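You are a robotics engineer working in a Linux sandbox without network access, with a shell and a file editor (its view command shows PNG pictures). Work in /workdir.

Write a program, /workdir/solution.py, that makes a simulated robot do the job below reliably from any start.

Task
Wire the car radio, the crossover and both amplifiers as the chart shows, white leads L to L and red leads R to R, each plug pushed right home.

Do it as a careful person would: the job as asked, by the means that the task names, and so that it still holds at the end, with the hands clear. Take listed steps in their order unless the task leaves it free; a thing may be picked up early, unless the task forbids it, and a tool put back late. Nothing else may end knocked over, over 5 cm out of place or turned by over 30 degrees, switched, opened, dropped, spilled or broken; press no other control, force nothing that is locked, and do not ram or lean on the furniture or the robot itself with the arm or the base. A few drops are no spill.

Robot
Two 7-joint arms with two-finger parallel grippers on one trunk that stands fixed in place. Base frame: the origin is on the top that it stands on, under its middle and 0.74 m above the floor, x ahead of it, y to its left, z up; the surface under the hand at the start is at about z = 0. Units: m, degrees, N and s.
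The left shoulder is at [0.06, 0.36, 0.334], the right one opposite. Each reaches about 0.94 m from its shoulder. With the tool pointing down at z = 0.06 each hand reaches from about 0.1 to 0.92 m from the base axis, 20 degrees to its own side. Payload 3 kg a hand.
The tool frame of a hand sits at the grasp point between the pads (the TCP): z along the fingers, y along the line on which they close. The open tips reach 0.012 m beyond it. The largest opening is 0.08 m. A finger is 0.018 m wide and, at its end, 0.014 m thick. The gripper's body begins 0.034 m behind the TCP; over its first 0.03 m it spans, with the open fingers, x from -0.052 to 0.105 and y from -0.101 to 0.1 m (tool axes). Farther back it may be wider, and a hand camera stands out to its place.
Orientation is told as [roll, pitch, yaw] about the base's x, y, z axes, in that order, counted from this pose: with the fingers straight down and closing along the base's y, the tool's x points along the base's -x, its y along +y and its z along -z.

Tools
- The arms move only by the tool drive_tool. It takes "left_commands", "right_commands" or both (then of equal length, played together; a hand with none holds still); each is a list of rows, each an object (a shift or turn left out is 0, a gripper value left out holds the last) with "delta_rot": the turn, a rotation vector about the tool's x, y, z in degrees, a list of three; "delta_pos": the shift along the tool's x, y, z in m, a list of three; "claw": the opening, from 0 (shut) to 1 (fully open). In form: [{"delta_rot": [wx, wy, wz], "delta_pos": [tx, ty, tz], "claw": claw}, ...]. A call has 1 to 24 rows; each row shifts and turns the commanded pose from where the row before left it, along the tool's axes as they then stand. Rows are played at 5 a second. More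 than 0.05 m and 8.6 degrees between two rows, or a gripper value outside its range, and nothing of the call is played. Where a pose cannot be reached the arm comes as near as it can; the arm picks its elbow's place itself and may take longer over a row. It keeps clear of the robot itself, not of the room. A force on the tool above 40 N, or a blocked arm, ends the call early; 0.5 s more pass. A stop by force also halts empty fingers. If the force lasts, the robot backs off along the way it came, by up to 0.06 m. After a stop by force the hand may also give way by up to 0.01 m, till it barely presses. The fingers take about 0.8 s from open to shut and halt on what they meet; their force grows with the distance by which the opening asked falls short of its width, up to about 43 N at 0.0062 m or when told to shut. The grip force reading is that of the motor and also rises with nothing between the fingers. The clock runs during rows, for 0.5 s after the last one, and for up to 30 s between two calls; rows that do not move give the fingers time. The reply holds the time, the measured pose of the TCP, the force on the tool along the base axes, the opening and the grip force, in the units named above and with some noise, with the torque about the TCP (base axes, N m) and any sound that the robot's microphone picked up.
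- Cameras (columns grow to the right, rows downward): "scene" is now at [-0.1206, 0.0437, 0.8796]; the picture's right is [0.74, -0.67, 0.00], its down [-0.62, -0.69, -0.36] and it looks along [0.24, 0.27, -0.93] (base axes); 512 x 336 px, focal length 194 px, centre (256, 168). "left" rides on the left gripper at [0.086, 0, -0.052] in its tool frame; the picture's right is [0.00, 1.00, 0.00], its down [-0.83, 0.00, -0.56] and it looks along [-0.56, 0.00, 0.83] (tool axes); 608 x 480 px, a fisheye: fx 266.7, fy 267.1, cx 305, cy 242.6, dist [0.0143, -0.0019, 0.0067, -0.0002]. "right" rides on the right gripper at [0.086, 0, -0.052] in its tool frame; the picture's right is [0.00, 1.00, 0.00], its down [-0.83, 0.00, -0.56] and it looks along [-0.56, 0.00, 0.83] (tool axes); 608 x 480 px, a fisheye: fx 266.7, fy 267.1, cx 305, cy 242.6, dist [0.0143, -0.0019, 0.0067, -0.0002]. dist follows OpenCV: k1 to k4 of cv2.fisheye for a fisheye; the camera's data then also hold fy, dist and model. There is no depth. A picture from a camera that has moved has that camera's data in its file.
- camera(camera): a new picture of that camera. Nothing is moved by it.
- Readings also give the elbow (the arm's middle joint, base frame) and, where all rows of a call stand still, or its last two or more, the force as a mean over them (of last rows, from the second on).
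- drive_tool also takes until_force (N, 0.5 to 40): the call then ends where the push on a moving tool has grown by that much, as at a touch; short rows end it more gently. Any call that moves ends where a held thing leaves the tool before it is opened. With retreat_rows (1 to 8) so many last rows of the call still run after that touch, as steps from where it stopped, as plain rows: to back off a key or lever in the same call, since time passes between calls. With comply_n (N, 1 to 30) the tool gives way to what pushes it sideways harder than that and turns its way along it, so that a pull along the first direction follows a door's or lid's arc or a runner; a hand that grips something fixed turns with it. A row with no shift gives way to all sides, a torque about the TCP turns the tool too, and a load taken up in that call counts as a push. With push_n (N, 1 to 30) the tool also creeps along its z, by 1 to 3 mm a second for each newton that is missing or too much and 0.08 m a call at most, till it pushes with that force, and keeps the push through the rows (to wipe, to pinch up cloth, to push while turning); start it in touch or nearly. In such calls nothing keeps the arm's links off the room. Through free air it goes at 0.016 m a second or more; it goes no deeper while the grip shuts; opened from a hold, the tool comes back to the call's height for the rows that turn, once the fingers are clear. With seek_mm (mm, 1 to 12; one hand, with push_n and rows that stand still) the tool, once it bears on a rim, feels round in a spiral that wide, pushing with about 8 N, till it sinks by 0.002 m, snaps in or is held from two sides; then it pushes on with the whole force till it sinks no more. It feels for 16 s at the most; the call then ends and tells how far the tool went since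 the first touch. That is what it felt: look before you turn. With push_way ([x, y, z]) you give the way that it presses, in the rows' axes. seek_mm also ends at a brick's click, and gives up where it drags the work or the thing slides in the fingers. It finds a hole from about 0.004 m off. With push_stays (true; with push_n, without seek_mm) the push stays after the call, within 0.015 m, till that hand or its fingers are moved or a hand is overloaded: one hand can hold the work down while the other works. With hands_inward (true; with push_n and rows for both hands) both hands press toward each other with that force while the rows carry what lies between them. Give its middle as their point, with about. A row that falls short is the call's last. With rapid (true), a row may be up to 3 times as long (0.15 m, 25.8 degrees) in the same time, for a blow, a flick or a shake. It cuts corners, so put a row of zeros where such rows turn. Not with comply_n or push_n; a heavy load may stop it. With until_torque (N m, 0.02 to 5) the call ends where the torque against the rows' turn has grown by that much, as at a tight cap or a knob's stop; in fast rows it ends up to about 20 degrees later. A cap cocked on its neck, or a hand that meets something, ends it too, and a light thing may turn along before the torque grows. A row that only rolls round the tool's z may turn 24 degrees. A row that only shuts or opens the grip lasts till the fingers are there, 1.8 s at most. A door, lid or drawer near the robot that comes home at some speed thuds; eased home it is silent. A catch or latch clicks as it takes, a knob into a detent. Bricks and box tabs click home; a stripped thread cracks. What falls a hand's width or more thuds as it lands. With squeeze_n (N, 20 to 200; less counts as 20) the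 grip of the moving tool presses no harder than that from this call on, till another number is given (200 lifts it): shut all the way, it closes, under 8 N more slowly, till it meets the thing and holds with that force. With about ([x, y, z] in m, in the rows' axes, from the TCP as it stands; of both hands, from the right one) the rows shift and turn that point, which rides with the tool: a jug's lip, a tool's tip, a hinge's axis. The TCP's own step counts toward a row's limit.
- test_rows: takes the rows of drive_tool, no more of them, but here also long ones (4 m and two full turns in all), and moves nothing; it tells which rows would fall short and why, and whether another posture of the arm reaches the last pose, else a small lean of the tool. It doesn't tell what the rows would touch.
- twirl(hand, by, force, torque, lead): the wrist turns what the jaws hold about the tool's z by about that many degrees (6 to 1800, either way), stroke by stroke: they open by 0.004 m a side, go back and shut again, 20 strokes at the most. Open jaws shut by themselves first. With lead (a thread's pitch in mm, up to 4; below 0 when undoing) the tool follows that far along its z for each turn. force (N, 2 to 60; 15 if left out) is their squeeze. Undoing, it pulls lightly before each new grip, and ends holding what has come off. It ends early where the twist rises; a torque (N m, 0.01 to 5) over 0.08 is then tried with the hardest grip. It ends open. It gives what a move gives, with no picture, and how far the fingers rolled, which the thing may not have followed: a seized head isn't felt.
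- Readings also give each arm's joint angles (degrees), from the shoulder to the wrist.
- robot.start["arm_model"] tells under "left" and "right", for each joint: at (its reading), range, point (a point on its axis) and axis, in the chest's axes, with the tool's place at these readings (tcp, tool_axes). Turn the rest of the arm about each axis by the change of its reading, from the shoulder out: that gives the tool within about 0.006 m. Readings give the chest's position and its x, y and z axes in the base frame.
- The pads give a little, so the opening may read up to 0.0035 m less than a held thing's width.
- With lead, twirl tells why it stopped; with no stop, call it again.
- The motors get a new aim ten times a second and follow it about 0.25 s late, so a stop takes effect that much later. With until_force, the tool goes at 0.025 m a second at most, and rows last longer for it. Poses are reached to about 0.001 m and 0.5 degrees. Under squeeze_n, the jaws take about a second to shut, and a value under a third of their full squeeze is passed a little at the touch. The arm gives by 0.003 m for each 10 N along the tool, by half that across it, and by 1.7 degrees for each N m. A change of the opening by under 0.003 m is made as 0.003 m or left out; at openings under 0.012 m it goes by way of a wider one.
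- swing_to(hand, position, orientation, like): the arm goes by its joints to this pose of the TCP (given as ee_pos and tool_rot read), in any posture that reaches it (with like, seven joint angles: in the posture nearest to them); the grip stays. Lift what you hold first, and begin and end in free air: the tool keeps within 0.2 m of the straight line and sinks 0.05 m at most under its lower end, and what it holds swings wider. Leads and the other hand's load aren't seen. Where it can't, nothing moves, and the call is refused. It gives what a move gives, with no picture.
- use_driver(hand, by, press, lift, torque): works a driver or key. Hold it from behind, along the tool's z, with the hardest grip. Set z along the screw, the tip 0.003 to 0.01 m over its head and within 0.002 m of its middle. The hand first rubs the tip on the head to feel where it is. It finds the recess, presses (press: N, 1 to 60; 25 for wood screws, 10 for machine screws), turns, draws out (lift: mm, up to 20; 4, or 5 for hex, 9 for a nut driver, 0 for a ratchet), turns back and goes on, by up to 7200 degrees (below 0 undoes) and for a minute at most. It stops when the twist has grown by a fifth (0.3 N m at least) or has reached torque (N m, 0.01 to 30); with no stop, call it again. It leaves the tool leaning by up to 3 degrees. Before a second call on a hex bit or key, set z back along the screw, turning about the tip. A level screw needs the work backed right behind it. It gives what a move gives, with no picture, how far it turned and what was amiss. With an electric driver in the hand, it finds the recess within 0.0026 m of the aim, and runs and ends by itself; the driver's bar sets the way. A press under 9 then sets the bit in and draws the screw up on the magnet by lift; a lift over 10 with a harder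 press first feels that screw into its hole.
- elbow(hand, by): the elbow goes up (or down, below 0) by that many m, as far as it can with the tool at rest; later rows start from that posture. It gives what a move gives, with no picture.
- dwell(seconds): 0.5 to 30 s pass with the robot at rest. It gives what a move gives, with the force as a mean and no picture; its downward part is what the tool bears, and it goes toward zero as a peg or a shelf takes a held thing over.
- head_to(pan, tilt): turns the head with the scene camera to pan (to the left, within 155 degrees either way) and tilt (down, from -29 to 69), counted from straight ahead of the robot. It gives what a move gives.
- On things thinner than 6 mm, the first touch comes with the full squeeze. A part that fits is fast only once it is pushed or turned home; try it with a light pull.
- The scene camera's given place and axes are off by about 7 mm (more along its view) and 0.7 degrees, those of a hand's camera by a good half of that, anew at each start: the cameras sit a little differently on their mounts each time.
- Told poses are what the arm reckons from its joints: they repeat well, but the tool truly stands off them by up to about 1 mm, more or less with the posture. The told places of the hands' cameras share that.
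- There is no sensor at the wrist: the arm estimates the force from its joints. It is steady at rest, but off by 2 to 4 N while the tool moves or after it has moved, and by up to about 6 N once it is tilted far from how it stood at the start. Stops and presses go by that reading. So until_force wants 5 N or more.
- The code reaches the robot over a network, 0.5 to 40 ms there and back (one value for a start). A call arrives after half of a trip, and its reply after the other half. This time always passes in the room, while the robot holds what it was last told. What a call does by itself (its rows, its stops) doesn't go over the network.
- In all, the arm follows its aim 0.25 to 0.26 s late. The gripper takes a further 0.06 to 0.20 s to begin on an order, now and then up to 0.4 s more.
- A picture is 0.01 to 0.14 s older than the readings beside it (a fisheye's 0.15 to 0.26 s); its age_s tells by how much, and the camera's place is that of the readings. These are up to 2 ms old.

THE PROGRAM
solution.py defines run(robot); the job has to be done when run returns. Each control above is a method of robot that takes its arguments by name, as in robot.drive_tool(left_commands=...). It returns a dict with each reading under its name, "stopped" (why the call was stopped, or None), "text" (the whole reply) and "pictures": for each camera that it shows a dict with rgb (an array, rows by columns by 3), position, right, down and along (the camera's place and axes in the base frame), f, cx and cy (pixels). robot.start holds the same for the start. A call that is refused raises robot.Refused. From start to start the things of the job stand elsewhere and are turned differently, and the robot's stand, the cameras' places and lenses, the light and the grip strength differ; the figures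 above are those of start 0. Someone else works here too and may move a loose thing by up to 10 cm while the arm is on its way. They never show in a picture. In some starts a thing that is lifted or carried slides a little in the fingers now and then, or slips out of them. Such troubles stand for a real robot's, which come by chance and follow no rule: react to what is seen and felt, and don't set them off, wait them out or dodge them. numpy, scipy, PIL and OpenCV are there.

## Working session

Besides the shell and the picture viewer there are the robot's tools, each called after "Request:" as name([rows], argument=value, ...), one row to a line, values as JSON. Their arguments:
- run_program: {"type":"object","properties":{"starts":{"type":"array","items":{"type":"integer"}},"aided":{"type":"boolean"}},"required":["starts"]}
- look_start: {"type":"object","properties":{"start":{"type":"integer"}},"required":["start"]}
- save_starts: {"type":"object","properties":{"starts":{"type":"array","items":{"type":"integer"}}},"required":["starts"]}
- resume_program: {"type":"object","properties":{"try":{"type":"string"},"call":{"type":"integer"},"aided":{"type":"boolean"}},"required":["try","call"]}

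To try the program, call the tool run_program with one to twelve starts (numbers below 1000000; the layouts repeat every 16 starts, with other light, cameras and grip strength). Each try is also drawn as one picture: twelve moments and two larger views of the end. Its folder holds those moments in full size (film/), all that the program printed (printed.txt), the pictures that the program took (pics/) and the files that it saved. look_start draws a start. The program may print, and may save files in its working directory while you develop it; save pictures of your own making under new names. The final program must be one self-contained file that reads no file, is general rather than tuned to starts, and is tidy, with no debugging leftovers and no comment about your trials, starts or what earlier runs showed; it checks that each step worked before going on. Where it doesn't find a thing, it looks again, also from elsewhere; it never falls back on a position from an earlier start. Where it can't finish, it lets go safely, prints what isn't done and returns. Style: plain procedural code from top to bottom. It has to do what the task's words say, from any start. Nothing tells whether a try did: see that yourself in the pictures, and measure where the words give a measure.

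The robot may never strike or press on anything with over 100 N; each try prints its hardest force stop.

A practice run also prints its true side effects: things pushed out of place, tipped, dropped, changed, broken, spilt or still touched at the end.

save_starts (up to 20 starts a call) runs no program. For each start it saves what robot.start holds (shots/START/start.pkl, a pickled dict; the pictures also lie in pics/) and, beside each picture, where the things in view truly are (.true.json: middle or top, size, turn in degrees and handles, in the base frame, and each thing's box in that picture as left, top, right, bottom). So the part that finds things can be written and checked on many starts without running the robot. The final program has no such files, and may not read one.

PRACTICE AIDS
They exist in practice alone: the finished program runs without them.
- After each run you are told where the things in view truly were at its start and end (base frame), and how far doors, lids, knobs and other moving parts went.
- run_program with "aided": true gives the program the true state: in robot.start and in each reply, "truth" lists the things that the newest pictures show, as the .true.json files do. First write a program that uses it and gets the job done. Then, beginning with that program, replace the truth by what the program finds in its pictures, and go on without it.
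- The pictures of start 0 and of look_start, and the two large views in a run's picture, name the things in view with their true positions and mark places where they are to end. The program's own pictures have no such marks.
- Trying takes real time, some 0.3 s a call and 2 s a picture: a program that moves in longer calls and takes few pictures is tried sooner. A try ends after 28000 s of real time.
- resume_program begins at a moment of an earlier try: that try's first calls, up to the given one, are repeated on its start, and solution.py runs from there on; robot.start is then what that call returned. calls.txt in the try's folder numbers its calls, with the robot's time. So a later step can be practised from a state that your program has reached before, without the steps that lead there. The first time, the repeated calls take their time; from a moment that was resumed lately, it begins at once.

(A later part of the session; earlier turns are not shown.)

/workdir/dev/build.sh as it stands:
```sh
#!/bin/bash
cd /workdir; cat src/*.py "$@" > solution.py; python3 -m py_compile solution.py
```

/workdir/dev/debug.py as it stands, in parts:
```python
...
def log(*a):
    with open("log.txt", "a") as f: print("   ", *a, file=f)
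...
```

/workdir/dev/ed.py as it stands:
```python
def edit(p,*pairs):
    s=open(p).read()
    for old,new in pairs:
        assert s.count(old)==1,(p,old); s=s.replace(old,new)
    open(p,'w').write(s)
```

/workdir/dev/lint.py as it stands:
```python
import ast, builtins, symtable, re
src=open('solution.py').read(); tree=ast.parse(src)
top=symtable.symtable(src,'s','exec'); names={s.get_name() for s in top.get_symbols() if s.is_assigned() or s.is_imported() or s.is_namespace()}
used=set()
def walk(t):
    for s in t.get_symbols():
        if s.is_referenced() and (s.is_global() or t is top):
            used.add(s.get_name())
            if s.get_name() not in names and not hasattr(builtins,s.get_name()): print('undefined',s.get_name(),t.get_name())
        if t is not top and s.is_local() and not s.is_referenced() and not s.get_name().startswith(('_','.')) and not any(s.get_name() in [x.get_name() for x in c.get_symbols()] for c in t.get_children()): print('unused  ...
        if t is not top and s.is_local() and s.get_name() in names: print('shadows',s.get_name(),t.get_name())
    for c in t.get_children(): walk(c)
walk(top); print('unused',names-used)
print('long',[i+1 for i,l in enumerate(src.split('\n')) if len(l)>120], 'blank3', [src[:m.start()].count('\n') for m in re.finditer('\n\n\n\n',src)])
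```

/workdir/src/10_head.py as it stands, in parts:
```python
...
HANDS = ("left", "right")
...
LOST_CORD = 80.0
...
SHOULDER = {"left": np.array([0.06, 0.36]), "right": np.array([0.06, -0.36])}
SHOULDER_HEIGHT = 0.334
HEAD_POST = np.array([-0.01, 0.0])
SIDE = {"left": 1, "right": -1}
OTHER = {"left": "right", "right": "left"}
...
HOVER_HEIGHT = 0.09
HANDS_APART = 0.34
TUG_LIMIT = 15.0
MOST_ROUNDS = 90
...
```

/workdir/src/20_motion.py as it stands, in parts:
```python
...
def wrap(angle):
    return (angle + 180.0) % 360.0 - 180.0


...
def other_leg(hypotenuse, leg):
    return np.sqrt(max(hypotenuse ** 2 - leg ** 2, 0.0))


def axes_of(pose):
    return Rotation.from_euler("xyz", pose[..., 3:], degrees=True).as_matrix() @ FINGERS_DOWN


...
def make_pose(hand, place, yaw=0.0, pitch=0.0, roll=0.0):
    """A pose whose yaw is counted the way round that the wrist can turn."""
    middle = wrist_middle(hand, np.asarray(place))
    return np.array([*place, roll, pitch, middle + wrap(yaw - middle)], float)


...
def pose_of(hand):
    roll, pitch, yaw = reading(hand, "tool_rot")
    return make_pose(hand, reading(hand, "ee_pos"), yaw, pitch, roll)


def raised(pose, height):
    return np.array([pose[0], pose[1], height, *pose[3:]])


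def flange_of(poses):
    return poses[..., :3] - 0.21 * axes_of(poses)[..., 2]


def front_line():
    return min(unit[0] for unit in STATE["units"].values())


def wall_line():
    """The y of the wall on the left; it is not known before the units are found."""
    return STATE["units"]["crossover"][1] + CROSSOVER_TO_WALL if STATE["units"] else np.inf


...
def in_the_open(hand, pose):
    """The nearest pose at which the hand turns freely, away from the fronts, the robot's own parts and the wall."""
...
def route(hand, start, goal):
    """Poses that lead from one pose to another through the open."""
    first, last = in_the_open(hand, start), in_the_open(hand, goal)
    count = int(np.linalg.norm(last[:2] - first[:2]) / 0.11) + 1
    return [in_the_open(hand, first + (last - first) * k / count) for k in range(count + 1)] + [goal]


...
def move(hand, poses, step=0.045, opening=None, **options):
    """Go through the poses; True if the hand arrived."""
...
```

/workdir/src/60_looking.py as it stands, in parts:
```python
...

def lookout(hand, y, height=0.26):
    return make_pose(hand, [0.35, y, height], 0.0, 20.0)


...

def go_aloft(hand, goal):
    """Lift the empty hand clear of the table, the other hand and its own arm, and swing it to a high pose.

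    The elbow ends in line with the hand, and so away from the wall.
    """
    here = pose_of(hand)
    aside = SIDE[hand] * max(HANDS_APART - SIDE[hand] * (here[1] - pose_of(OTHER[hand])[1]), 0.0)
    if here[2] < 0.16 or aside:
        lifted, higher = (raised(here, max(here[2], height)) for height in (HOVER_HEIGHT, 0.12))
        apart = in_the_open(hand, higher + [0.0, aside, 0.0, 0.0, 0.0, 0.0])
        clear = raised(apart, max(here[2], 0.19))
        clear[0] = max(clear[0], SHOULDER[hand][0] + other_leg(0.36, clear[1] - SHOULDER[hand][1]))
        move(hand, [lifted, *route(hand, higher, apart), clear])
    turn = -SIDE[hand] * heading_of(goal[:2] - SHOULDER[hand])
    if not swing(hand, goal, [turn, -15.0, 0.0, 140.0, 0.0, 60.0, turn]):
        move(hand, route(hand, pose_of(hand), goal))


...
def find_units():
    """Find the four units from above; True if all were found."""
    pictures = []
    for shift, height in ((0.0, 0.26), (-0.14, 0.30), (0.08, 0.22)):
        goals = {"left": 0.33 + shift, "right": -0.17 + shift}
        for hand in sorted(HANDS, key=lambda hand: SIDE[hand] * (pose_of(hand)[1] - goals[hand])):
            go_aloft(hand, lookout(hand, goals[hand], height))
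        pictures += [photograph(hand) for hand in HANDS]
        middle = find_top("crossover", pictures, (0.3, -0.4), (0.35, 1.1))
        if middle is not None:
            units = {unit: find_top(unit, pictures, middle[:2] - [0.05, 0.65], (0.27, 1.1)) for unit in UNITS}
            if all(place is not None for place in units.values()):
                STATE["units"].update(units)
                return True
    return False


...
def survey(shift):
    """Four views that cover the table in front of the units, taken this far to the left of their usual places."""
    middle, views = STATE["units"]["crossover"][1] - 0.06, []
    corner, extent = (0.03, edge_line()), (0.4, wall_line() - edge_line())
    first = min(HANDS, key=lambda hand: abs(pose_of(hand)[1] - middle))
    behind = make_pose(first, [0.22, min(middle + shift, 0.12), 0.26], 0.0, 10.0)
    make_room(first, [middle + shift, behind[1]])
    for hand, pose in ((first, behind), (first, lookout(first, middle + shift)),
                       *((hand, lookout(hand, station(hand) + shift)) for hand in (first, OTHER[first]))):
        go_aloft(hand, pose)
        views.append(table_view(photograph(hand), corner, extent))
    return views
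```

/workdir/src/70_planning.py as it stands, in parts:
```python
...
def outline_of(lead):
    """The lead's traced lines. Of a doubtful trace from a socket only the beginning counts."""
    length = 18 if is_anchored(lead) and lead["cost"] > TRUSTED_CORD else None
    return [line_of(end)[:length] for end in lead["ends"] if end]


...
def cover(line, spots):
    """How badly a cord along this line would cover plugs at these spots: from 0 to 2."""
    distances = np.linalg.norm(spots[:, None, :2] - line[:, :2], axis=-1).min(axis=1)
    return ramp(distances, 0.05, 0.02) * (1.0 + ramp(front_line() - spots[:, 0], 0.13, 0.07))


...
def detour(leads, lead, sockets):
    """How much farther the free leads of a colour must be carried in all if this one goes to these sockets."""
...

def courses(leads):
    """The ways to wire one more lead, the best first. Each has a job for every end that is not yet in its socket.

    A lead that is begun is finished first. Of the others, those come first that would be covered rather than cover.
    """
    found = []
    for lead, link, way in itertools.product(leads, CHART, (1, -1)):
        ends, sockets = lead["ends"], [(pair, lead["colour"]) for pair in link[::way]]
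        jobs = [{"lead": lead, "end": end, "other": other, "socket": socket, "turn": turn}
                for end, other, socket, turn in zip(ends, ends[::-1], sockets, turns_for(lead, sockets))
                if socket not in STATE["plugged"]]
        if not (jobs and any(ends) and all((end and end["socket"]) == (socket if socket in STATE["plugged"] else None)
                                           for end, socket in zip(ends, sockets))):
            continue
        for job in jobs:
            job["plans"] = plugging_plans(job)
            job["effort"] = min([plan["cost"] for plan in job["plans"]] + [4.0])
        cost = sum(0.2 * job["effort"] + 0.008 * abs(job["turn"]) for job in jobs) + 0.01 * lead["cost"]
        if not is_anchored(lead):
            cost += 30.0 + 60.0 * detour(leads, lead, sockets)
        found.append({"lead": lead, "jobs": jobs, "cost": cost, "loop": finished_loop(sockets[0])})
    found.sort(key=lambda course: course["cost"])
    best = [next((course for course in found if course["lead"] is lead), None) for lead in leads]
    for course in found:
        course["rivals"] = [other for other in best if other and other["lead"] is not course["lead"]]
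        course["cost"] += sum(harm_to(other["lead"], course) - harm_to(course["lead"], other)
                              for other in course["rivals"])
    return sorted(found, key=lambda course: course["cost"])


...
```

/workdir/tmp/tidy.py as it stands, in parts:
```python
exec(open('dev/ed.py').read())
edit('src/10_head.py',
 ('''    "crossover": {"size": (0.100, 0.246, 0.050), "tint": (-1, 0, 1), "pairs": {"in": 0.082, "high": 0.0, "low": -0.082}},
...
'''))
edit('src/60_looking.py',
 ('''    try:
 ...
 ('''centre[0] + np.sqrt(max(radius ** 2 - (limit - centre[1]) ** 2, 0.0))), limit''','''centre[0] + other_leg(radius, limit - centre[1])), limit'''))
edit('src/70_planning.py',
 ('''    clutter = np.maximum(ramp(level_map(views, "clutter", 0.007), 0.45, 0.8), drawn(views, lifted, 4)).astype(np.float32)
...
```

View /workdir/tmp/a.png

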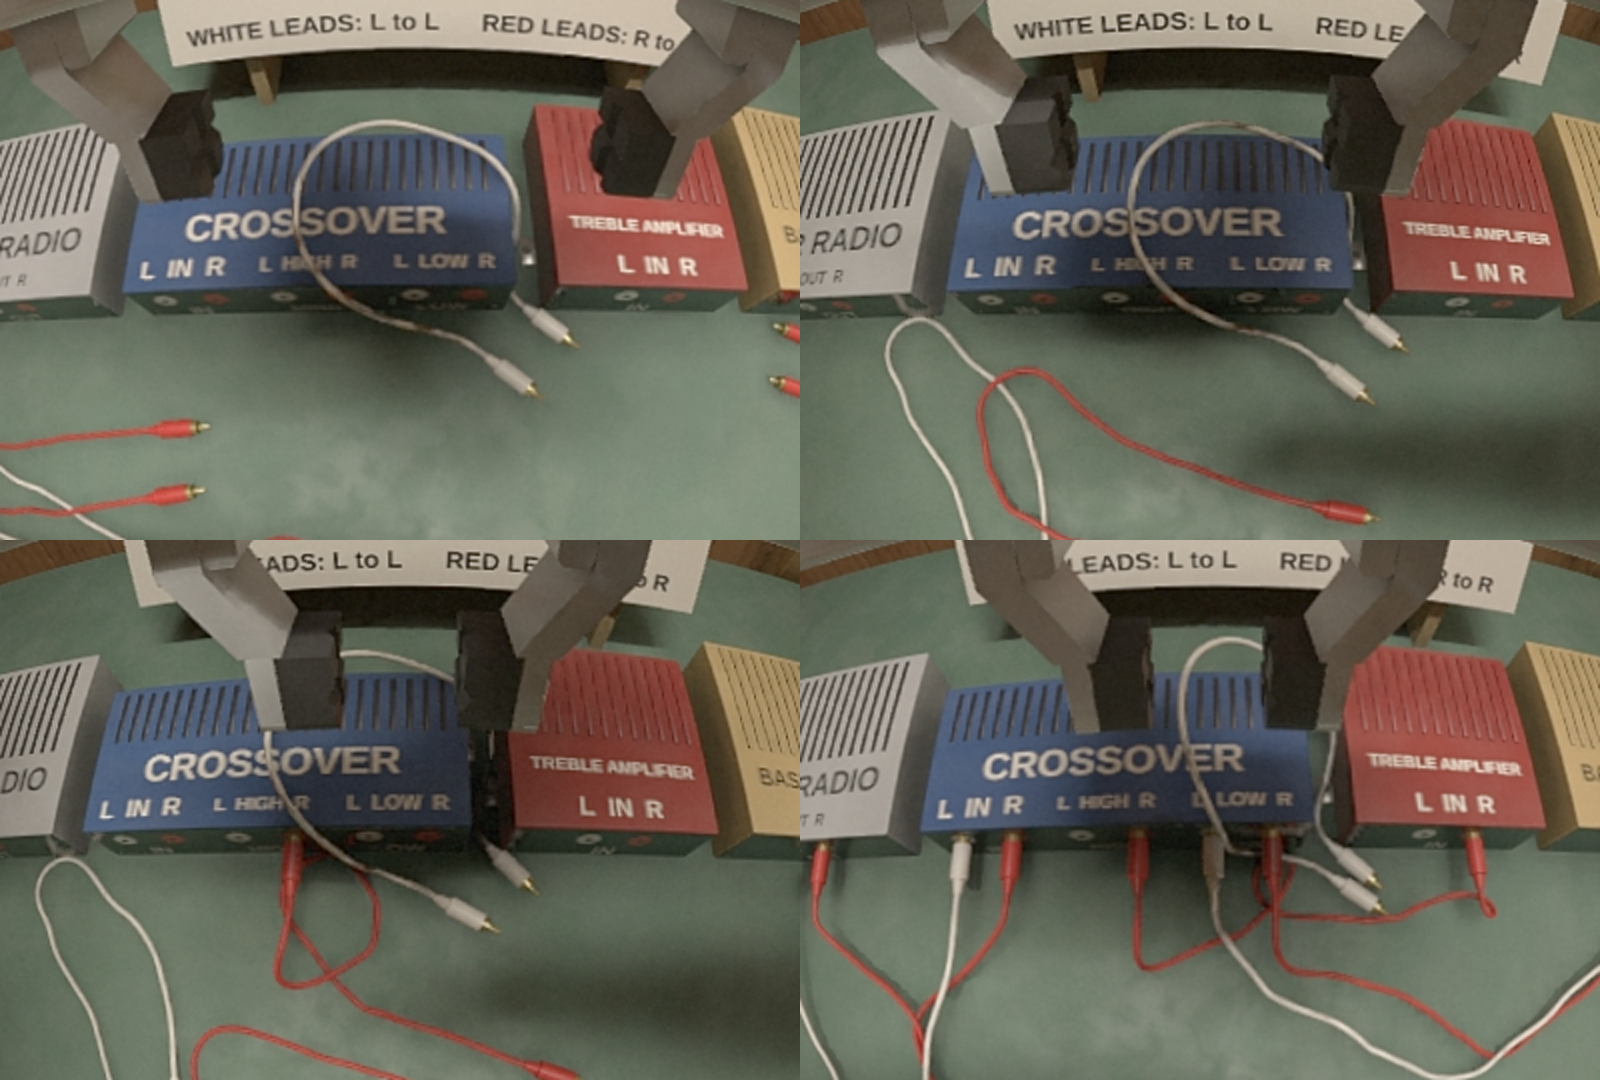

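```bash
cd /workdir; grep -B14 -A6 "ARM PRESS" runs/036_start79/log.txt | cut -c1-260; sed -n 615,636p runs/036_start79/calls.txt | tr '\n' ';'; echo; grep -rh "so far" --include=*.txt runs/0[0-2]* | head -3 | cut -c1-400; grep -l "ARM PRESS" runs/*/log.txt | tr '\n' ' '; python3 dev/pl.py runs/036_start76/state01.pkl 12 2 | cut -c1-200 | head -60
```

```text
15 t=936 c=567 in=8 left cord b0.18 [0.061, 0.68, 0.012, -25.8] [0.0, 0.0, 0.0, 0.0] cost 2.5 shift in/white [0.11, 0.68, -25.8] | w18/161 w8/171 w80/161 r16/256 r8/264 r7/256
    close [1.1 2.3 0.  0. ]
    down 0.3
    gaps higr:-0.2 trer:-0.5 trew:-0.8 higw:-0.2 lowr:0.2 basr:-0.2 loww:-0.2 basw:0.2 
16 t=1000 c=592 in=8 left cord b0.13 [0.091, 0.669, 0.012, 25.6] [0.0, 0.0, 0.0, 0.0] cost 3.0 shift radio/white [0.21, 0.63, -34.4] | w16/163 w9/170 w80/163 r15/259 r8/266 r4/259
    close None
    gaps higr:-1.0 trer:-0.5 trew:-0.8 higw:-1.2 lowr:-0.2 basr:-0.2 loww:-1.2 basw:-0.2 
17 t=1024 c=609 in=8 left cord b0.15 [0.067, 0.662, 0.013, -5.0] [0.0, 0.0, 0.0, 0.0] cost 3.9 shift radio/white [0.39, 0.67, 145.0] | w18/161 w8/171 w80/161 r17/257 r8/266 r5/257
    close [ 0.6  7.   0.  15. ]
    down 0.1
      ! swing_to refused it found no way there; nothing moved
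      ! call 621 t=1073.7 drive_tool right hand out of reach, approached as far as the arm can: row 3 (row 3: the arm would meet the other arm; short by 0.034 m and 2.0 degrees)
      ! swing_to refused it found no way there; nothing moved
      ! call 624 t=1075.7 drive_tool right hand out of reach, approached as far as the arm can: row 1 (row 1: the arm would meet the other arm; short by 0.03 m and 1.0 degrees)
      ! call 631 t=1083.8 swing_to ARM PRESS 43 [0.3384, 0.6181, 0.1552] [0.3496, -0.0903, 0.26] [28.8, 42.9, -81.6, 133.6, 48.4, 89.8, 26.0] [50.1, -12.0, -12.0, 141.1, 10.6, 66.7, 33.3]
      ! call 631 t=1083.8 swing_to stopped (left hand): the arm was blocked (hand on something outside); the commanded pose is now the measured one
    gaps higr:-1.0 trer:-1.8 trew:-2.5 higw:-0.8 lowr:-0.5 basr:-0.8 loww:-2.5 basw:-0.5 
18 t=1089 c=635 in=8 left plug b0.00 [0.338, 0.449, 0.017, 38.2] [0.0, 160.0, 9.0, -5.0] cost 4.3 shift in/red [0.3, 0.59, 128.2] | w13/166 w8/171 w80/166 r12/253 r7/259 r13/253
    close [ 0.   1.7  0.  -3. ]
    down 0.2
    gaps higr:-0.5 trer:-0.5 trew:-0.5 higw:-0.5 lowr:0.8 basr:-0.2 loww:-0.2 basw:0.2 
615 1041.2 s drive_tool;616 1060.0 s drive_tool;617 1068.5 s drive_tool;618 1070.8 s drive_tool;619 1071.9 s drive_tool;620 1072.6 s drive_tool;621 1073.7 s drive_tool;622 1074.8 s dwell;623 1074.8 s camera;624 1075.7 s drive_tool;625 1076.7 s dwell;626 1076.8 s camera;627 1078.8 s swing_to;628 1079.8 s dwell;629 1079.8 s camera;630 1081.5 s drive_tool;631 1083.8 s swing_to;632 1088.5 s drive_tool;633 1089.6 s dwell;634 1089.6 s camera;635 1096.4 s test_rows;636 1098.5 s drive_tool;
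hardest press of base, trunk or arm so far: 56 N
stops so far: 4, the hardest at 40 N
hardest press of base, trunk or arm so far: 56 N
runs/025_start25/log.txt runs/025_start27/log.txt runs/032_start39/log.txt runs/036_start68/log.txt runs/036_start79/log.txt course 30.6 red
  job ('low', 'red') [ 0.339 -0.08   0.01  73.8  ] turn -73 effort 0.9 [('l', -106, 0, 0.8), ('r', 233, 0, 1.3), ('r', 73, 0, 0.6)]
  job ('bass', 'red') [ 0.381 -0.094  0.01  72.   ] turn -72 effort 4.0 []
      left cord b0.27 [0.28, -0.28, -87.2] st[0, 0, 0] g1.1 cost 1.9 shift bass/red -> [0.16, -0.18, -87.2]
      left cord b0.31 [0.29, -0.24, -103.2] st[0, 0, 0] g1.2 cost 2.2 shift bass/red -> [0.26, -0.25, -73.2]
course 31.4 red
  job ('in', 'red') [  0.275   0.37    0.008 280.8  ] turn 79 effort 0.5 [('r', 100, 0, 0.2), ('r', 270, 0, 0.4), ('r', 100, -24, 1.1), ('r', 260, 24, 1.4)]
  job ('radio', 'red') [  0.319   0.369   0.007 276.   ] turn 84 effort 4.0 [('r', 95, 0, 0.5), ('r', 265, 0, 0.6)]
      right plug b0.00 [0.32, 0.37, 96.0] st[180, 0, -2] g0.5 cost 2.2 shift radio/red -> [0.28, 0.11, 96.0]
      right plug b0.00 [0.32, 0.37, 266.0] st[-10, 0, 2] g0.6 cost 2.5 shift radio/red -> [0.28, 0.11, 236.0]
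course 31.8 white
  job ('high', 'white') [  0.354   0.146   0.009 232.2  ] turn 127 effort 0.4 [('l', 52, 0, 0.6), ('l', -127, 0, 0.4), ('l', 42, -24, 1.3), ('l', -137, 24, 1.2), ('r', 52, 0, 0.6), ('r', 232, 0, 0.4),
  job ('treble', 'white') [  0.388   0.118   0.009 232.2  ] turn 127 effort 4.0 []
      left plug b0.47 [0.35, 0.15, -127.8] st[0, 0, 5] g2.1 cost 3.8 shift treble/white -> [0.23, -0.24, -7.8]
      right plug b0.47 [0.35, 0.15, 232.2] st[0, 0, 5] g2.1 cost 4.3 shift treble/white -> [0.31, 0.3, 172.2]
course 31.8 white
  job ('treble', 'white') [  0.354   0.146   0.009 232.2  ] turn 127 effort 0.5 [('l', 52, 0, 0.6), ('l', -127, 0, 0.4), ('l', 42, -24, 1.3), ('l', -137, 24, 1.2), ('r', 52, 0, 0.6), ('r', 232, 0, 0.4
  job ('high', 'white') [  0.388   0.118   0.009 232.2  ] turn 127 effort 4.0 []
      right plug b0.47 [0.35, 0.15, 232.2] st[0, 0, 5] g2.1 cost 3.8 shift high/white -> [0.31, 0.3, 172.2]
      right plug b0.47 [0.35, 0.15, 52.2] st[180, 0, -5] g2.3 cost 4.0 shift high/white -> [0.31, 0.3, -7.8]
course 32.0 red
  job ('high', 'red') [  0.177   0.094   0.009 249.   ] turn 111 effort 0.5 [('l', -110, 0, 0.5), ('l', -111, 24, 1.0), ('r', 69, 0, 0.2), ('r', 249, 0, 0.0), ('r', 69, -24, 1.1), ('r', 249, 24, 1.0)]
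  job ('treble', 'red') [  0.136   0.109   0.008 250.2  ] turn 109 effort 0.3 [('l', -269, -12, 1.3), ('l', -109, 12, 0.7), ('l', -109, 24, 1.0), ('r', 70, 0, 0.2), ('r', 250, 0, 0.0), ('r', 80, -24, 
      right plug b0.00 [0.14, 0.11, 70.2] st[180, 0, 0] g0.1 cost 0.3 PLUG treble/red -> [0.36, 0.04, 180.18]
      right plug b0.00 [0.18, 0.09, 69.0] st[180, 0, 0] g0.1 cost 0.5 PLUG high/red -> [0.36, 0.26, 179.94]
course 32.4 red
  job ('high', 'red') [ 0.339 -0.08   0.01  73.8  ] turn -73 effort 0.8 [('l', -106, 0, 0.8), ('r', 233, 0, 1.3), ('r', 73, 0, 0.6)]
  job ('treble', 'red') [ 0.381 -0.094  0.01  72.   ] turn -72 effort 4.0 []
      left cord b0.27 [0.28, -0.28, -87.2] st[0, 0, 0] g1.1 cost 1.9 shift treble/red -> [0.16, -0.18, -87.2]
      left cord b0.31 [0.29, -0.24, -103.2] st[0, 0, 0] g1.2 cost 2.2 shift treble/red -> [0.26, -0.25, -73.2]
course 32.9 red
  job ('bass', 'red') [ 0.339 -0.08   0.01  73.8  ] turn 286 effort 3.7 [('l', -106, 0, 0.8), ('r', 233, 0, 1.3), ('r', 73, 0, 0.6)]
  job ('low', 'red') [ 0.381 -0.094  0.01  72.   ] turn -72 effort 4.0 []
      left cord b0.27 [0.28, -0.28, -87.2] st[0, 0, 0] g1.1 cost 1.9 shift low/red -> [0.16, -0.18, -87.2]
      left cord b0.31 [0.29, -0.24, -103.2] st[0, 0, 0] g1.2 cost 2.2 shift low/red -> [0.26, -0.25, -73.2]
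course 33.0 red
  job ('radio', 'red') [  0.275   0.37    0.008 280.8  ] turn -280 effort 4.0 [('r', 100, 0, 0.2), ('r', 270, 0, 0.4), ('r', 100, -24, 1.1), ('r', 260, 24, 1.4)]
  job ('in', 'red') [  0.319   0.369   0.007 276.   ] turn 84 effort 0.8 [('r', 95, 0, 0.5), ('r', 265, 0, 0.6)]
      right plug b0.00 [0.28, 0.37, 270.8] st[-10, 0, 0] g0.4 cost 4.7 shift radio/red -> [0.28, 0.33, 120.8]
      right plug b0.00 [0.28, 0.37, 100.8] st[180, 0, 0] g0.2 cost 5.7 shift radio/red -> [0.28, 0.39, -19.2]
course 33.1 red
  job ('treble', 'red') [  0.177   0.094   0.009 249.   ] turn 111 effort 0.3 [('l', -110, 0, 0.5), ('l', -111, 24, 1.0), ('r', 69, 0, 0.2), ('r', 249, 0, 0.0), ('r', 69, -24, 1.1), ('r', 249, 24, 1.0
  job ('high', 'red') [  0.136   0.109   0.008 250.2  ] turn -250 effort 0.3 [('l', -269, -12, 1.3), ('l', -109, 12, 0.7), ('l', -109, 24, 1.0), ('r', 70, 0, 0.2), ('r', 250, 0, 0.0), ('r', 80, -24, 1
      right plug b0.00 [0.14, 0.11, 250.2] st[0, 0, 0] g0.0 cost 0.3 PLUG high/red -> [0.36, 0.26, -0.06]
      right plug b0.00 [0.18, 0.09, 69.0] st[180, 0, 0] g0.1 cost 0.3 PLUG treble/red -> [0.36, 0.04, 180.18]
course 34.2 white
  job ('high', 'white') [ 0.105  0.037  0.009 79.2  ] turn -79 effort 4.0 [('r', 239, -24, 1.5)]
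  job ('treble', 'white') [ 0.148  0.028  0.009 79.2  ] turn -79 effort 1.1 [('l', -120, -12, 1.1), ('r', 239, -12, 1.0), ('r', 59, 12, 0.9), ('r', 249, -24, 1.3), ('r', 69, 24, 1.2)]
      left cord b0.30 [0.12, -0.15, -114.8] st[0, 0, 0] g1.2 cost 2.2 shift high/white -> [0.26, -0.17, -114.8]
      left cord b0.20 [0.06, -0.15, -277.8] st[0, 0, 0] g1.0 cost 2.2 shift high/white -> [0.31, -0.04, -247.8]
course 34.3 white
  job ('in', 'white') [  0.187   0.366   0.009 247.8  ] turn 112 effort 4.0 []
  job ('radio', 'white') [  0.228   0.358   0.009 255.   ] turn 105 effort 4.0 []
      left cord b0.21 [0.25, 0.56, -116.2] st[0, -9, 0] g2.3 cost 5.1 shift in/white -> [0.13, 0.68, -26.2]
      left cord b0.28 [0.25, 0.56, 63.8] st[0, 12, 0] g2.4 cost 5.3 shift radio/white -> [0.35, 0.27, 33.8]
course 34.7 red
  job ('treble', 'red') [ 0.339 -0.08   0.01  73.8  ] turn 286 effort 3.8 [('l', -106, 0, 0.8), ('r', 233, 0, 1.3), ('r', 73, 0, 0.6)]
  job ('high', 'red') [ 0.381 -0.094  0.01  72.   ] turn -72 effort 4.0 []
      left cord b0.27 [0.28, -0.28, -87.2] st[0, 0, 0] g1.1 cost 1.9 shift high/red -> [0.16, -0.18, -87.2]
      left cord b0.31 [0.29, -0.24, -103.2] st[0, 0, 0] g1.2 cost 2.3 shift high/red -> [0.26, -0.19, -73.2]
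```

```bash
cd /workdir; cat > tmp/post.py <<'E'
exec(open('dev/off.py').read())
import re
np.set_printoptions(suppress=True,linewidth=200,precision=3)
rows=[]
for f in sorted(glob.glob('runs/0[23]*/log.txt')):
    L=open(f).read().split('\n')
    for k,l in enumerate(L):
        m=re.match(r'(\d+) t=\d+ c=\d+ in=\d+ (left|right) (\w+) b\S+ (\[.*?\]) (\[.*?\])',l)
        if not m: continue
        p,st=eval(m[4]),eval(m[5])
        if len(st)<4: continue
        pose=np.array([[p[0],p[1],p[2],st[3],st[2],p[3]]]); hand=m[2]
        along,fl=axes_of(pose)[...,2],flange_of(pose)
        fs=fl-[*SHOULDER[hand],SHOULDER_HEIGHT]; o=fs*[1,1,0]; o-=(o*along).sum(1,keepdims=True)*along
        w=fl-0.088*o/np.linalg.norm(o)
        nxt=' | '.join(x.strip()[:90] for x in L[k+1:k+6] if "body" in x and 'test_rows' not in x or 'ARM' in x)
        rows.append((np.linalg.norm(w[0,:2]-HEAD_POST),np.linalg.norm(fl[0,:2]-HEAD_POST),hand,f[5:16],m[1],pose[0],w[0],nxt))
for hand in HANDS:
    R=sorted((r for r in rows if r[2]==hand),key=lambda r:r[0]); print(hand,len(R),[sum(r[0]<t for r in R) for t in (0.17,0.18,0.19,0.2,0.21,0.22)])
    for r in R[:12]: print('%.3f %.3f'%r[:2],*r[3:])
E
python3 tmp/post.py; grep -h "ARM PRESS" runs/025_*/log.txt | cut -c1-250
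```

```text
left 1088 [np.int64(68), np.int64(88), np.int64(122), np.int64(168), np.int64(227), np.int64(270)]
0.077 0.139 024_start18 12 [   0.061   -0.119    0.013    0.       0.    -203.2  ] [ 0.061 -0.031  0.223] 
0.080 0.140 031_start34 13 [   0.064   -0.119    0.014    0.       0.    -202.   ] [ 0.063 -0.031  0.224] 
0.091 0.160 036_start76 15 [   0.064   -0.142    0.012    0.       0.    -107.2  ] [ 0.063 -0.054  0.222] 
0.109 0.146 020_start12 24 [   0.109   -0.084    0.012    0.       0.    -253.8  ] [0.099 0.003 0.222] 
0.115 0.140 035_start69 9 [   0.114   -0.064    0.014    0.       0.    -242.8  ] [0.103 0.023 0.224] 
0.117 0.178 025_start29 20 [  0.07   -0.132   0.015   0.      9.    -11.8  ] [ 0.095 -0.051  0.226] ! call 741 t=1248.9 drive_tool stopped in row 2 (left hand): the arm was blocked (arm near | carry ended stopped in row 2 (left hand): the arm was blocked (arm near the robot's body);
0.119 0.169 035_start70 18 [ 0.117 -0.112  0.013  0.     0.    -2.2  ] [ 0.106 -0.025  0.223] 
0.123 0.154 025_start25 14 [   0.125   -0.075    0.012    0.       0.    -197.959] [0.112 0.012 0.222] 
0.125 0.167 031_start32 7 [   0.127   -0.096    0.012    0.       0.    -263.   ] [ 0.114 -0.009  0.222] 
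0.130 0.191 020_start12 21 [   0.117   -0.143    0.012    0.       0.    -112.   ] [ 0.107 -0.056  0.222] 
0.130 0.193 029_start28 15 [   0.114   -0.148    0.012    0.       0.    -110.2  ] [ 0.105 -0.06   0.222] 
0.130 0.193 032_start44 14 [   0.114   -0.148    0.012    0.       0.    -112.8  ] [ 0.105 -0.06   0.222] 
right 709 [np.int64(95), np.int64(117), np.int64(142), np.int64(167), np.int64(210), np.int64(240)]
0.092 0.161 032_start43 12 [  0.066   0.142   0.012   0.      0.    107.2  ] [0.065 0.054 0.222] 
0.093 0.163 025_start22 29 [  0.086   0.181   0.015   0.    -12.     49.   ] [0.06  0.061 0.207] 
0.093 0.141 020_start7/ 29 [  0.087   0.102   0.012   0.      0.    196.   ] [0.082 0.014 0.222] 
0.104 0.133 032_start43 13 [  0.101   0.074   0.012   0.      0.    243.2  ] [ 0.093 -0.014  0.222] 
0.115 0.162 034_start61 21 [  0.114   0.104   0.012   0.      0.    258.2  ] [0.104 0.017 0.222] 
0.117 0.142 020_start2/ 35 [  0.116   0.065   0.012   0.      0.    229.   ] [ 0.105 -0.022  0.222] 
0.117 0.164 032_start41 16 [  0.117   0.103   0.012   0.      0.    262.2  ] [0.106 0.016 0.222] 
0.121 0.184 031_start40 19 [ 0.106  0.143  0.014  0.     0.    54.   ] [0.098 0.055 0.224] 
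0.122 0.171 025_start26 19 [ 0.122  0.109  0.012  0.     0.    83.8  ] [0.11  0.022 0.222] 
0.123 0.166 020_start2/ 40 [  0.125   0.096   0.012   0.      0.    252.005] [0.113 0.009 0.222] 
0.123 0.157 024_start21 60 [  0.126   0.079   0.012   0.      0.    210.8  ] [ 0.113 -0.008  0.222] 
0.123 0.157 020_start2/ 51 [  0.126   0.078   0.012   0.      0.    237.005] [ 0.113 -0.009  0.222] 
      ! call 398 t=664.2 drive_tool ARM PRESS 40 [0.3522, 0.4327, 0.2496] [0.35, -0.2662, 0.2596] [31.4, -35.7, -43.1, 154.9, -24.6, 74.2, 9.2] [23.1, -26.1, -8.1, 153.8, 2.2, 71.4, 15.3]
      ! call 184 t=273.1 drive_tool ARM PRESS 59 [0.3489, 0.2416, 0.2584] [0.3504, -0.598, 0.2603] [40.2, -26.1, -21.1, 152.9, -1.8, 70.7, 23.3] [-58.7, -16.1, 23.9, 144.2, -5.8, 67.0, -33.3]
      ! call 929 t=1546.1 drive_tool ARM PRESS 60 [0.349, 0.2424, 0.2575] [0.3514, -0.4109, 0.2595] [40.9, -26.5, -22.2, 153.2, -2.2, 70.2, 23.7] [-2.6, -27.1, -5.6, 154.5, -5.1, 72.8, -4.5]
```

```bash
cd /workdir; python3 - <<'E'
exec(open('dev/ed.py').read())
s=open('src/60_looking.py').read()
old=s[s.index('def go_aloft'):s.index('    turn = -SIDE[hand]')]
edit('src/60_looking.py',(old,'''def go_aloft(hand, goal):
    """Take the empty hand clear of the table, the wall and both arms, turn it straight and swing it to a high pose.

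    The elbow ends in line with the hand, and so away from the wall.
    """
    here = pose_of(hand)
    aside = SIDE[hand] * max(HANDS_APART - SIDE[hand] * (here[1] - pose_of(OTHER[hand])[1]), 0.0)
    if here[2] < 0.18 or abs(wrap(here[5])) > 15.0 or aside:
        lifted, higher = (raised(here, max(here[2], height)) for height in (HOVER_HEIGHT, 0.12))
        apart = in_the_open(hand, higher + [0.0, aside, 0.0, 0.0, 0.0, 0.0])
        y = min(apart[1], wall_line() - 0.25)
        x = max(apart[0], SHOULDER[hand][0] + other_leg(0.36, y - SHOULDER[hand][1]))
        clear = make_pose(hand, [x, y, max(here[2], 0.19)])
        move(hand, [lifted, *route(hand, higher, apart), *route(hand, apart, clear)])
'''),
('def lookout(hand, y, height=0.26):','def lookout(hand, y, height=LOOKOUT_HEIGHT):'),
('''    """Four views that cover the table in front of the units, taken this far to the left of their usual places."""
''','''    """Four views that cover the table in front of the units, taken this far to the left of their usual places.

    The hand that has just worked goes first.
    """
'''),
('''first = min(HANDS, key=lambda hand: abs(pose_of(hand)[1] - middle))''','''first = max(HANDS, key=lambda hand: abs(pose_of(hand)[2] - LOOKOUT_HEIGHT))'''),
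('''min(middle + shift, 0.12), 0.26]''','''min(middle + shift, 0.12), LOOKOUT_HEIGHT]'''),
('''((0.0, 0.26), (-0.14''','''((0.0, LOOKOUT_HEIGHT), (-0.14'''))
edit('src/10_head.py',('HANDS_APART = 0.34\n','LOOKOUT_HEIGHT = 0.26\nHANDS_APART = 0.34\n'))
edit('src/70_planning.py',
('''def courses(leads):''','''def is_cornered(lead):
    """Whether all that shows of the lead lies close to the fronts, so that other leads would soon shut it in."""
    return lead["cost"] >= LOST_CORD and all(line[:, 0].min() > front_line() - 0.10 for line in outline_of(lead))


def courses(leads):'''),
('''cost += 30.0 + 60.0 * detour(leads, lead, sockets)''','''cost += 30.0 + 60.0 * detour(leads, lead, sockets) - 5.0 * is_cornered(lead)'''),
('''    A lead that is begun is finished first. Of the others, those come first that would be covered rather than cover.
''','''    A lead that is begun is finished first, then a cornered one. Of the others, those come first that would be
    covered rather than cover.
'''))
E
for d in runs/0*_start{12,28,44,60,76}; do [ -f $d/state01.pkl ] && [ ${d:5:3} -ge 24 ] && { echo $d; grep -n "b0.47" $d/log.txt | cut -c1-150|head -3; python3 dev/pl.py $d/state01.pkl 2 2 | cut -c1-150; }; done
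```

```text
runs/029_start28
52:10 t=566 c=335 in=4 left plug b0.47 [0.352, 0.146, 0.016, -124.2] [0.0, 0.0, 0.0, 5.0] cost 3.8 shift treble/white [0.25, -0.22, -4.2] | w9/130 w5/
106:19 t=1178 c=668 in=10 left plug b0.47 [0.242, -0.146, 0.014, -184.8] [0.0, 0.0, 0.0, 0.0] cost 4.9 shift treble/red [0.28, -0.25, -184.8] | w8/241
course 26.7 white
  job ('high', 'white') [  0.353   0.148   0.008 232.2  ] turn 127 effort 0.4 [('l', 52, 0, 0.6), ('l', -127, 0, 0.4), ('l', 42, -24, 1.3), ('l', -137
  job ('treble', 'white') [  0.386   0.119   0.007 232.2  ] turn 127 effort 4.0 []
      left plug b0.47 [0.35, 0.15, -127.8] st[0, 0, 5] g2.1 cost 3.8 shift treble/white -> [0.24, -0.22, -7.8]
      right plug b0.47 [0.35, 0.15, 232.2] st[0, 0, 5] g2.1 cost 4.2 shift treble/white -> [0.3, 0.3, 172.2]
course 26.8 white
  job ('treble', 'white') [  0.353   0.148   0.008 232.2  ] turn 127 effort 0.5 [('l', 52, 0, 0.6), ('l', -127, 0, 0.4), ('l', 42, -24, 1.3), ('l', -1
  job ('high', 'white') [  0.386   0.119   0.007 232.2  ] turn 127 effort 4.0 []
      right plug b0.47 [0.35, 0.15, 232.2] st[0, 0, 5] g2.1 cost 3.7 shift high/white -> [0.3, 0.3, 172.2]
      right plug b0.47 [0.35, 0.15, 52.2] st[180, 0, -5] g2.3 cost 3.9 shift high/white -> [0.3, 0.3, -7.8]
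runs/032_start44
36:7 t=399 c=228 in=2 left plug b0.47 [0.351, 0.146, 0.016, -121.8] [0.0, 0.0, 0.0, 5.0] cost 3.7 shift treble/white [0.23, -0.24, -1.8] | w80/105 w14
course 26.7 white
  job ('treble', 'white') [  0.385   0.12    0.013 231.   ] turn 129 effort 4.0 []
  job ('high', 'white') [  0.352   0.147   0.013 233.4  ] turn 126 effort 0.4 [('l', 53, 0, 0.6), ('l', -126, 0, 0.4), ('l', 43, -24, 1.3), ('l', -136
      left plug b0.47 [0.35, 0.15, -126.6] st[0, 0, 5] g2.1 cost 3.8 shift treble/white -> [0.24, -0.22, -6.6]
      right plug b0.47 [0.35, 0.15, 233.4] st[0, 0, 5] g2.1 cost 4.2 shift treble/white -> [0.3, 0.3, 173.4]
course 26.8 white
  job ('high', 'white') [  0.385   0.12    0.013 231.   ] turn 129 effort 4.0 []
  job ('treble', 'white') [  0.352   0.147   0.013 233.4  ] turn 126 effort 0.5 [('l', 53, 0, 0.6), ('l', -126, 0, 0.4), ('l', 43, -24, 1.3), ('l', -1
      right plug b0.47 [0.35, 0.15, 233.4] st[0, 0, 5] g2.1 cost 3.7 shift high/white -> [0.3, 0.3, 173.4]
      right plug b0.47 [0.35, 0.15, 53.4] st[180, 0, -5] g2.3 cost 3.9 shift high/white -> [0.3, 0.3, -6.6]
runs/034_start60
course 26.8 white
  job ('high', 'white') [  0.354   0.147   0.009 232.2  ] turn 127 effort 0.4 [('l', 52, 0, 0.6), ('l', -127, 0, 0.4), ('l', 42, -24, 1.3), ('l', -137
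  job ('treble', 'white') [  0.387   0.12    0.01  232.2  ] turn 127 effort 4.0 []
      left plug b0.47 [0.35, 0.15, -127.8] st[0, 0, 5] g2.1 cost 3.9 shift treble/white -> [0.23, -0.24, -7.8]
      right plug b0.47 [0.35, 0.15, 232.2] st[0, 0, 5] g2.1 cost 4.3 shift treble/white -> [0.29, 0.3, 172.2]
course 26.8 white
  job ('treble', 'white') [  0.354   0.147   0.009 232.2  ] turn 127 effort 0.5 [('l', 52, 0, 0.6), ('l', -127, 0, 0.4), ('l', 42, -24, 1.3), ('l', -1
  job ('high', 'white') [  0.387   0.12    0.01  232.2  ] turn 127 effort 4.0 []
      right plug b0.47 [0.35, 0.15, 232.2] st[0, 0, 5] g2.1 cost 3.8 shift high/white -> [0.29, 0.3, 172.2]
      right plug b0.47 [0.35, 0.15, 52.2] st[180, 0, -5] g2.3 cost 4.0 shift high/white -> [0.29, 0.3, -7.8]
runs/036_start76
course 26.8 white
  job ('high', 'white') [  0.354   0.146   0.009 232.2  ] turn 127 effort 0.4 [('l', 52, 0, 0.6), ('l', -127, 0, 0.4), ('l', 42, -24, 1.3), ('l', -137
  job ('treble', 'white') [  0.388   0.118   0.009 232.2  ] turn 127 effort 4.0 []
      left plug b0.47 [0.35, 0.15, -127.8] st[0, 0, 5] g2.1 cost 3.8 shift treble/white -> [0.23, -0.24, -7.8]
      right plug b0.47 [0.35, 0.15, 232.2] st[0, 0, 5] g2.1 cost 4.3 shift treble/white -> [0.31, 0.3, 172.2]
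course 26.8 white
  job ('treble', 'white') [  0.354   0.146   0.009 232.2  ] turn 127 effort 0.5 [('l', 52, 0, 0.6), ('l', -127, 0, 0.4), ('l', 42, -24, 1.3), ('l', -1
  job ('high', 'white') [  0.388   0.118   0.009 232.2  ] turn 127 effort 4.0 []
      right plug b0.47 [0.35, 0.15, 232.2] st[0, 0, 5] g2.1 cost 3.8 shift high/white -> [0.31, 0.3, 172.2]
      right plug b0.47 [0.35, 0.15, 52.2] st[180, 0, -5] g2.3 cost 4.0 shift high/white -> [0.31, 0.3, -7.8]
```

```bash
cd /workdir && ls && ls src dev && wc -l src/* && dev/build.sh && python3 dev/lint.py | grep -v "unused local"
```

```text
__pycache__
dev
pics
runs
shots
solution.py
src
src_v1
src_v2
src_v3
src_v4
src_v5
start0
tmp
dev:
base.py
build.sh
cal1.py
coarse.py
debug.py
e1.py
e2.py
e3.py
e4.py
e5.py
e6.py
e7.py
e8.py
e9.py
ed.py
ends.py
geo.py
lg.sh
lint.py
mkstate.py
mont.py
notes.py
off.py
pl.py
resume.py
rounds.py
shed.py
stress.py
sum.sh
sv.py
t2.py
t3.py
t4.py
t5.py
t6.py
t7.py
t8.py
t9.py
t_cal.py
u1.py
u2.py
u3.py
u4.py
u5.py
u6.py
watch.py
z1.py
z2.py
zoom.py

src:
10_head.py
20_motion.py
30_camera.py
40_units.py
50_leads.py
60_looking.py
70_planning.py
80_acting.py
   72 src/10_head.py
  143 src/20_motion.py
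   50 src/30_camera.py
  125 src/40_units.py
  390 src/50_leads.py
  104 src/60_looking.py
  399 src/70_planning.py
  382 src/80_acting.py
 1665 total
unused {'run'}
long [] blank3 []
```

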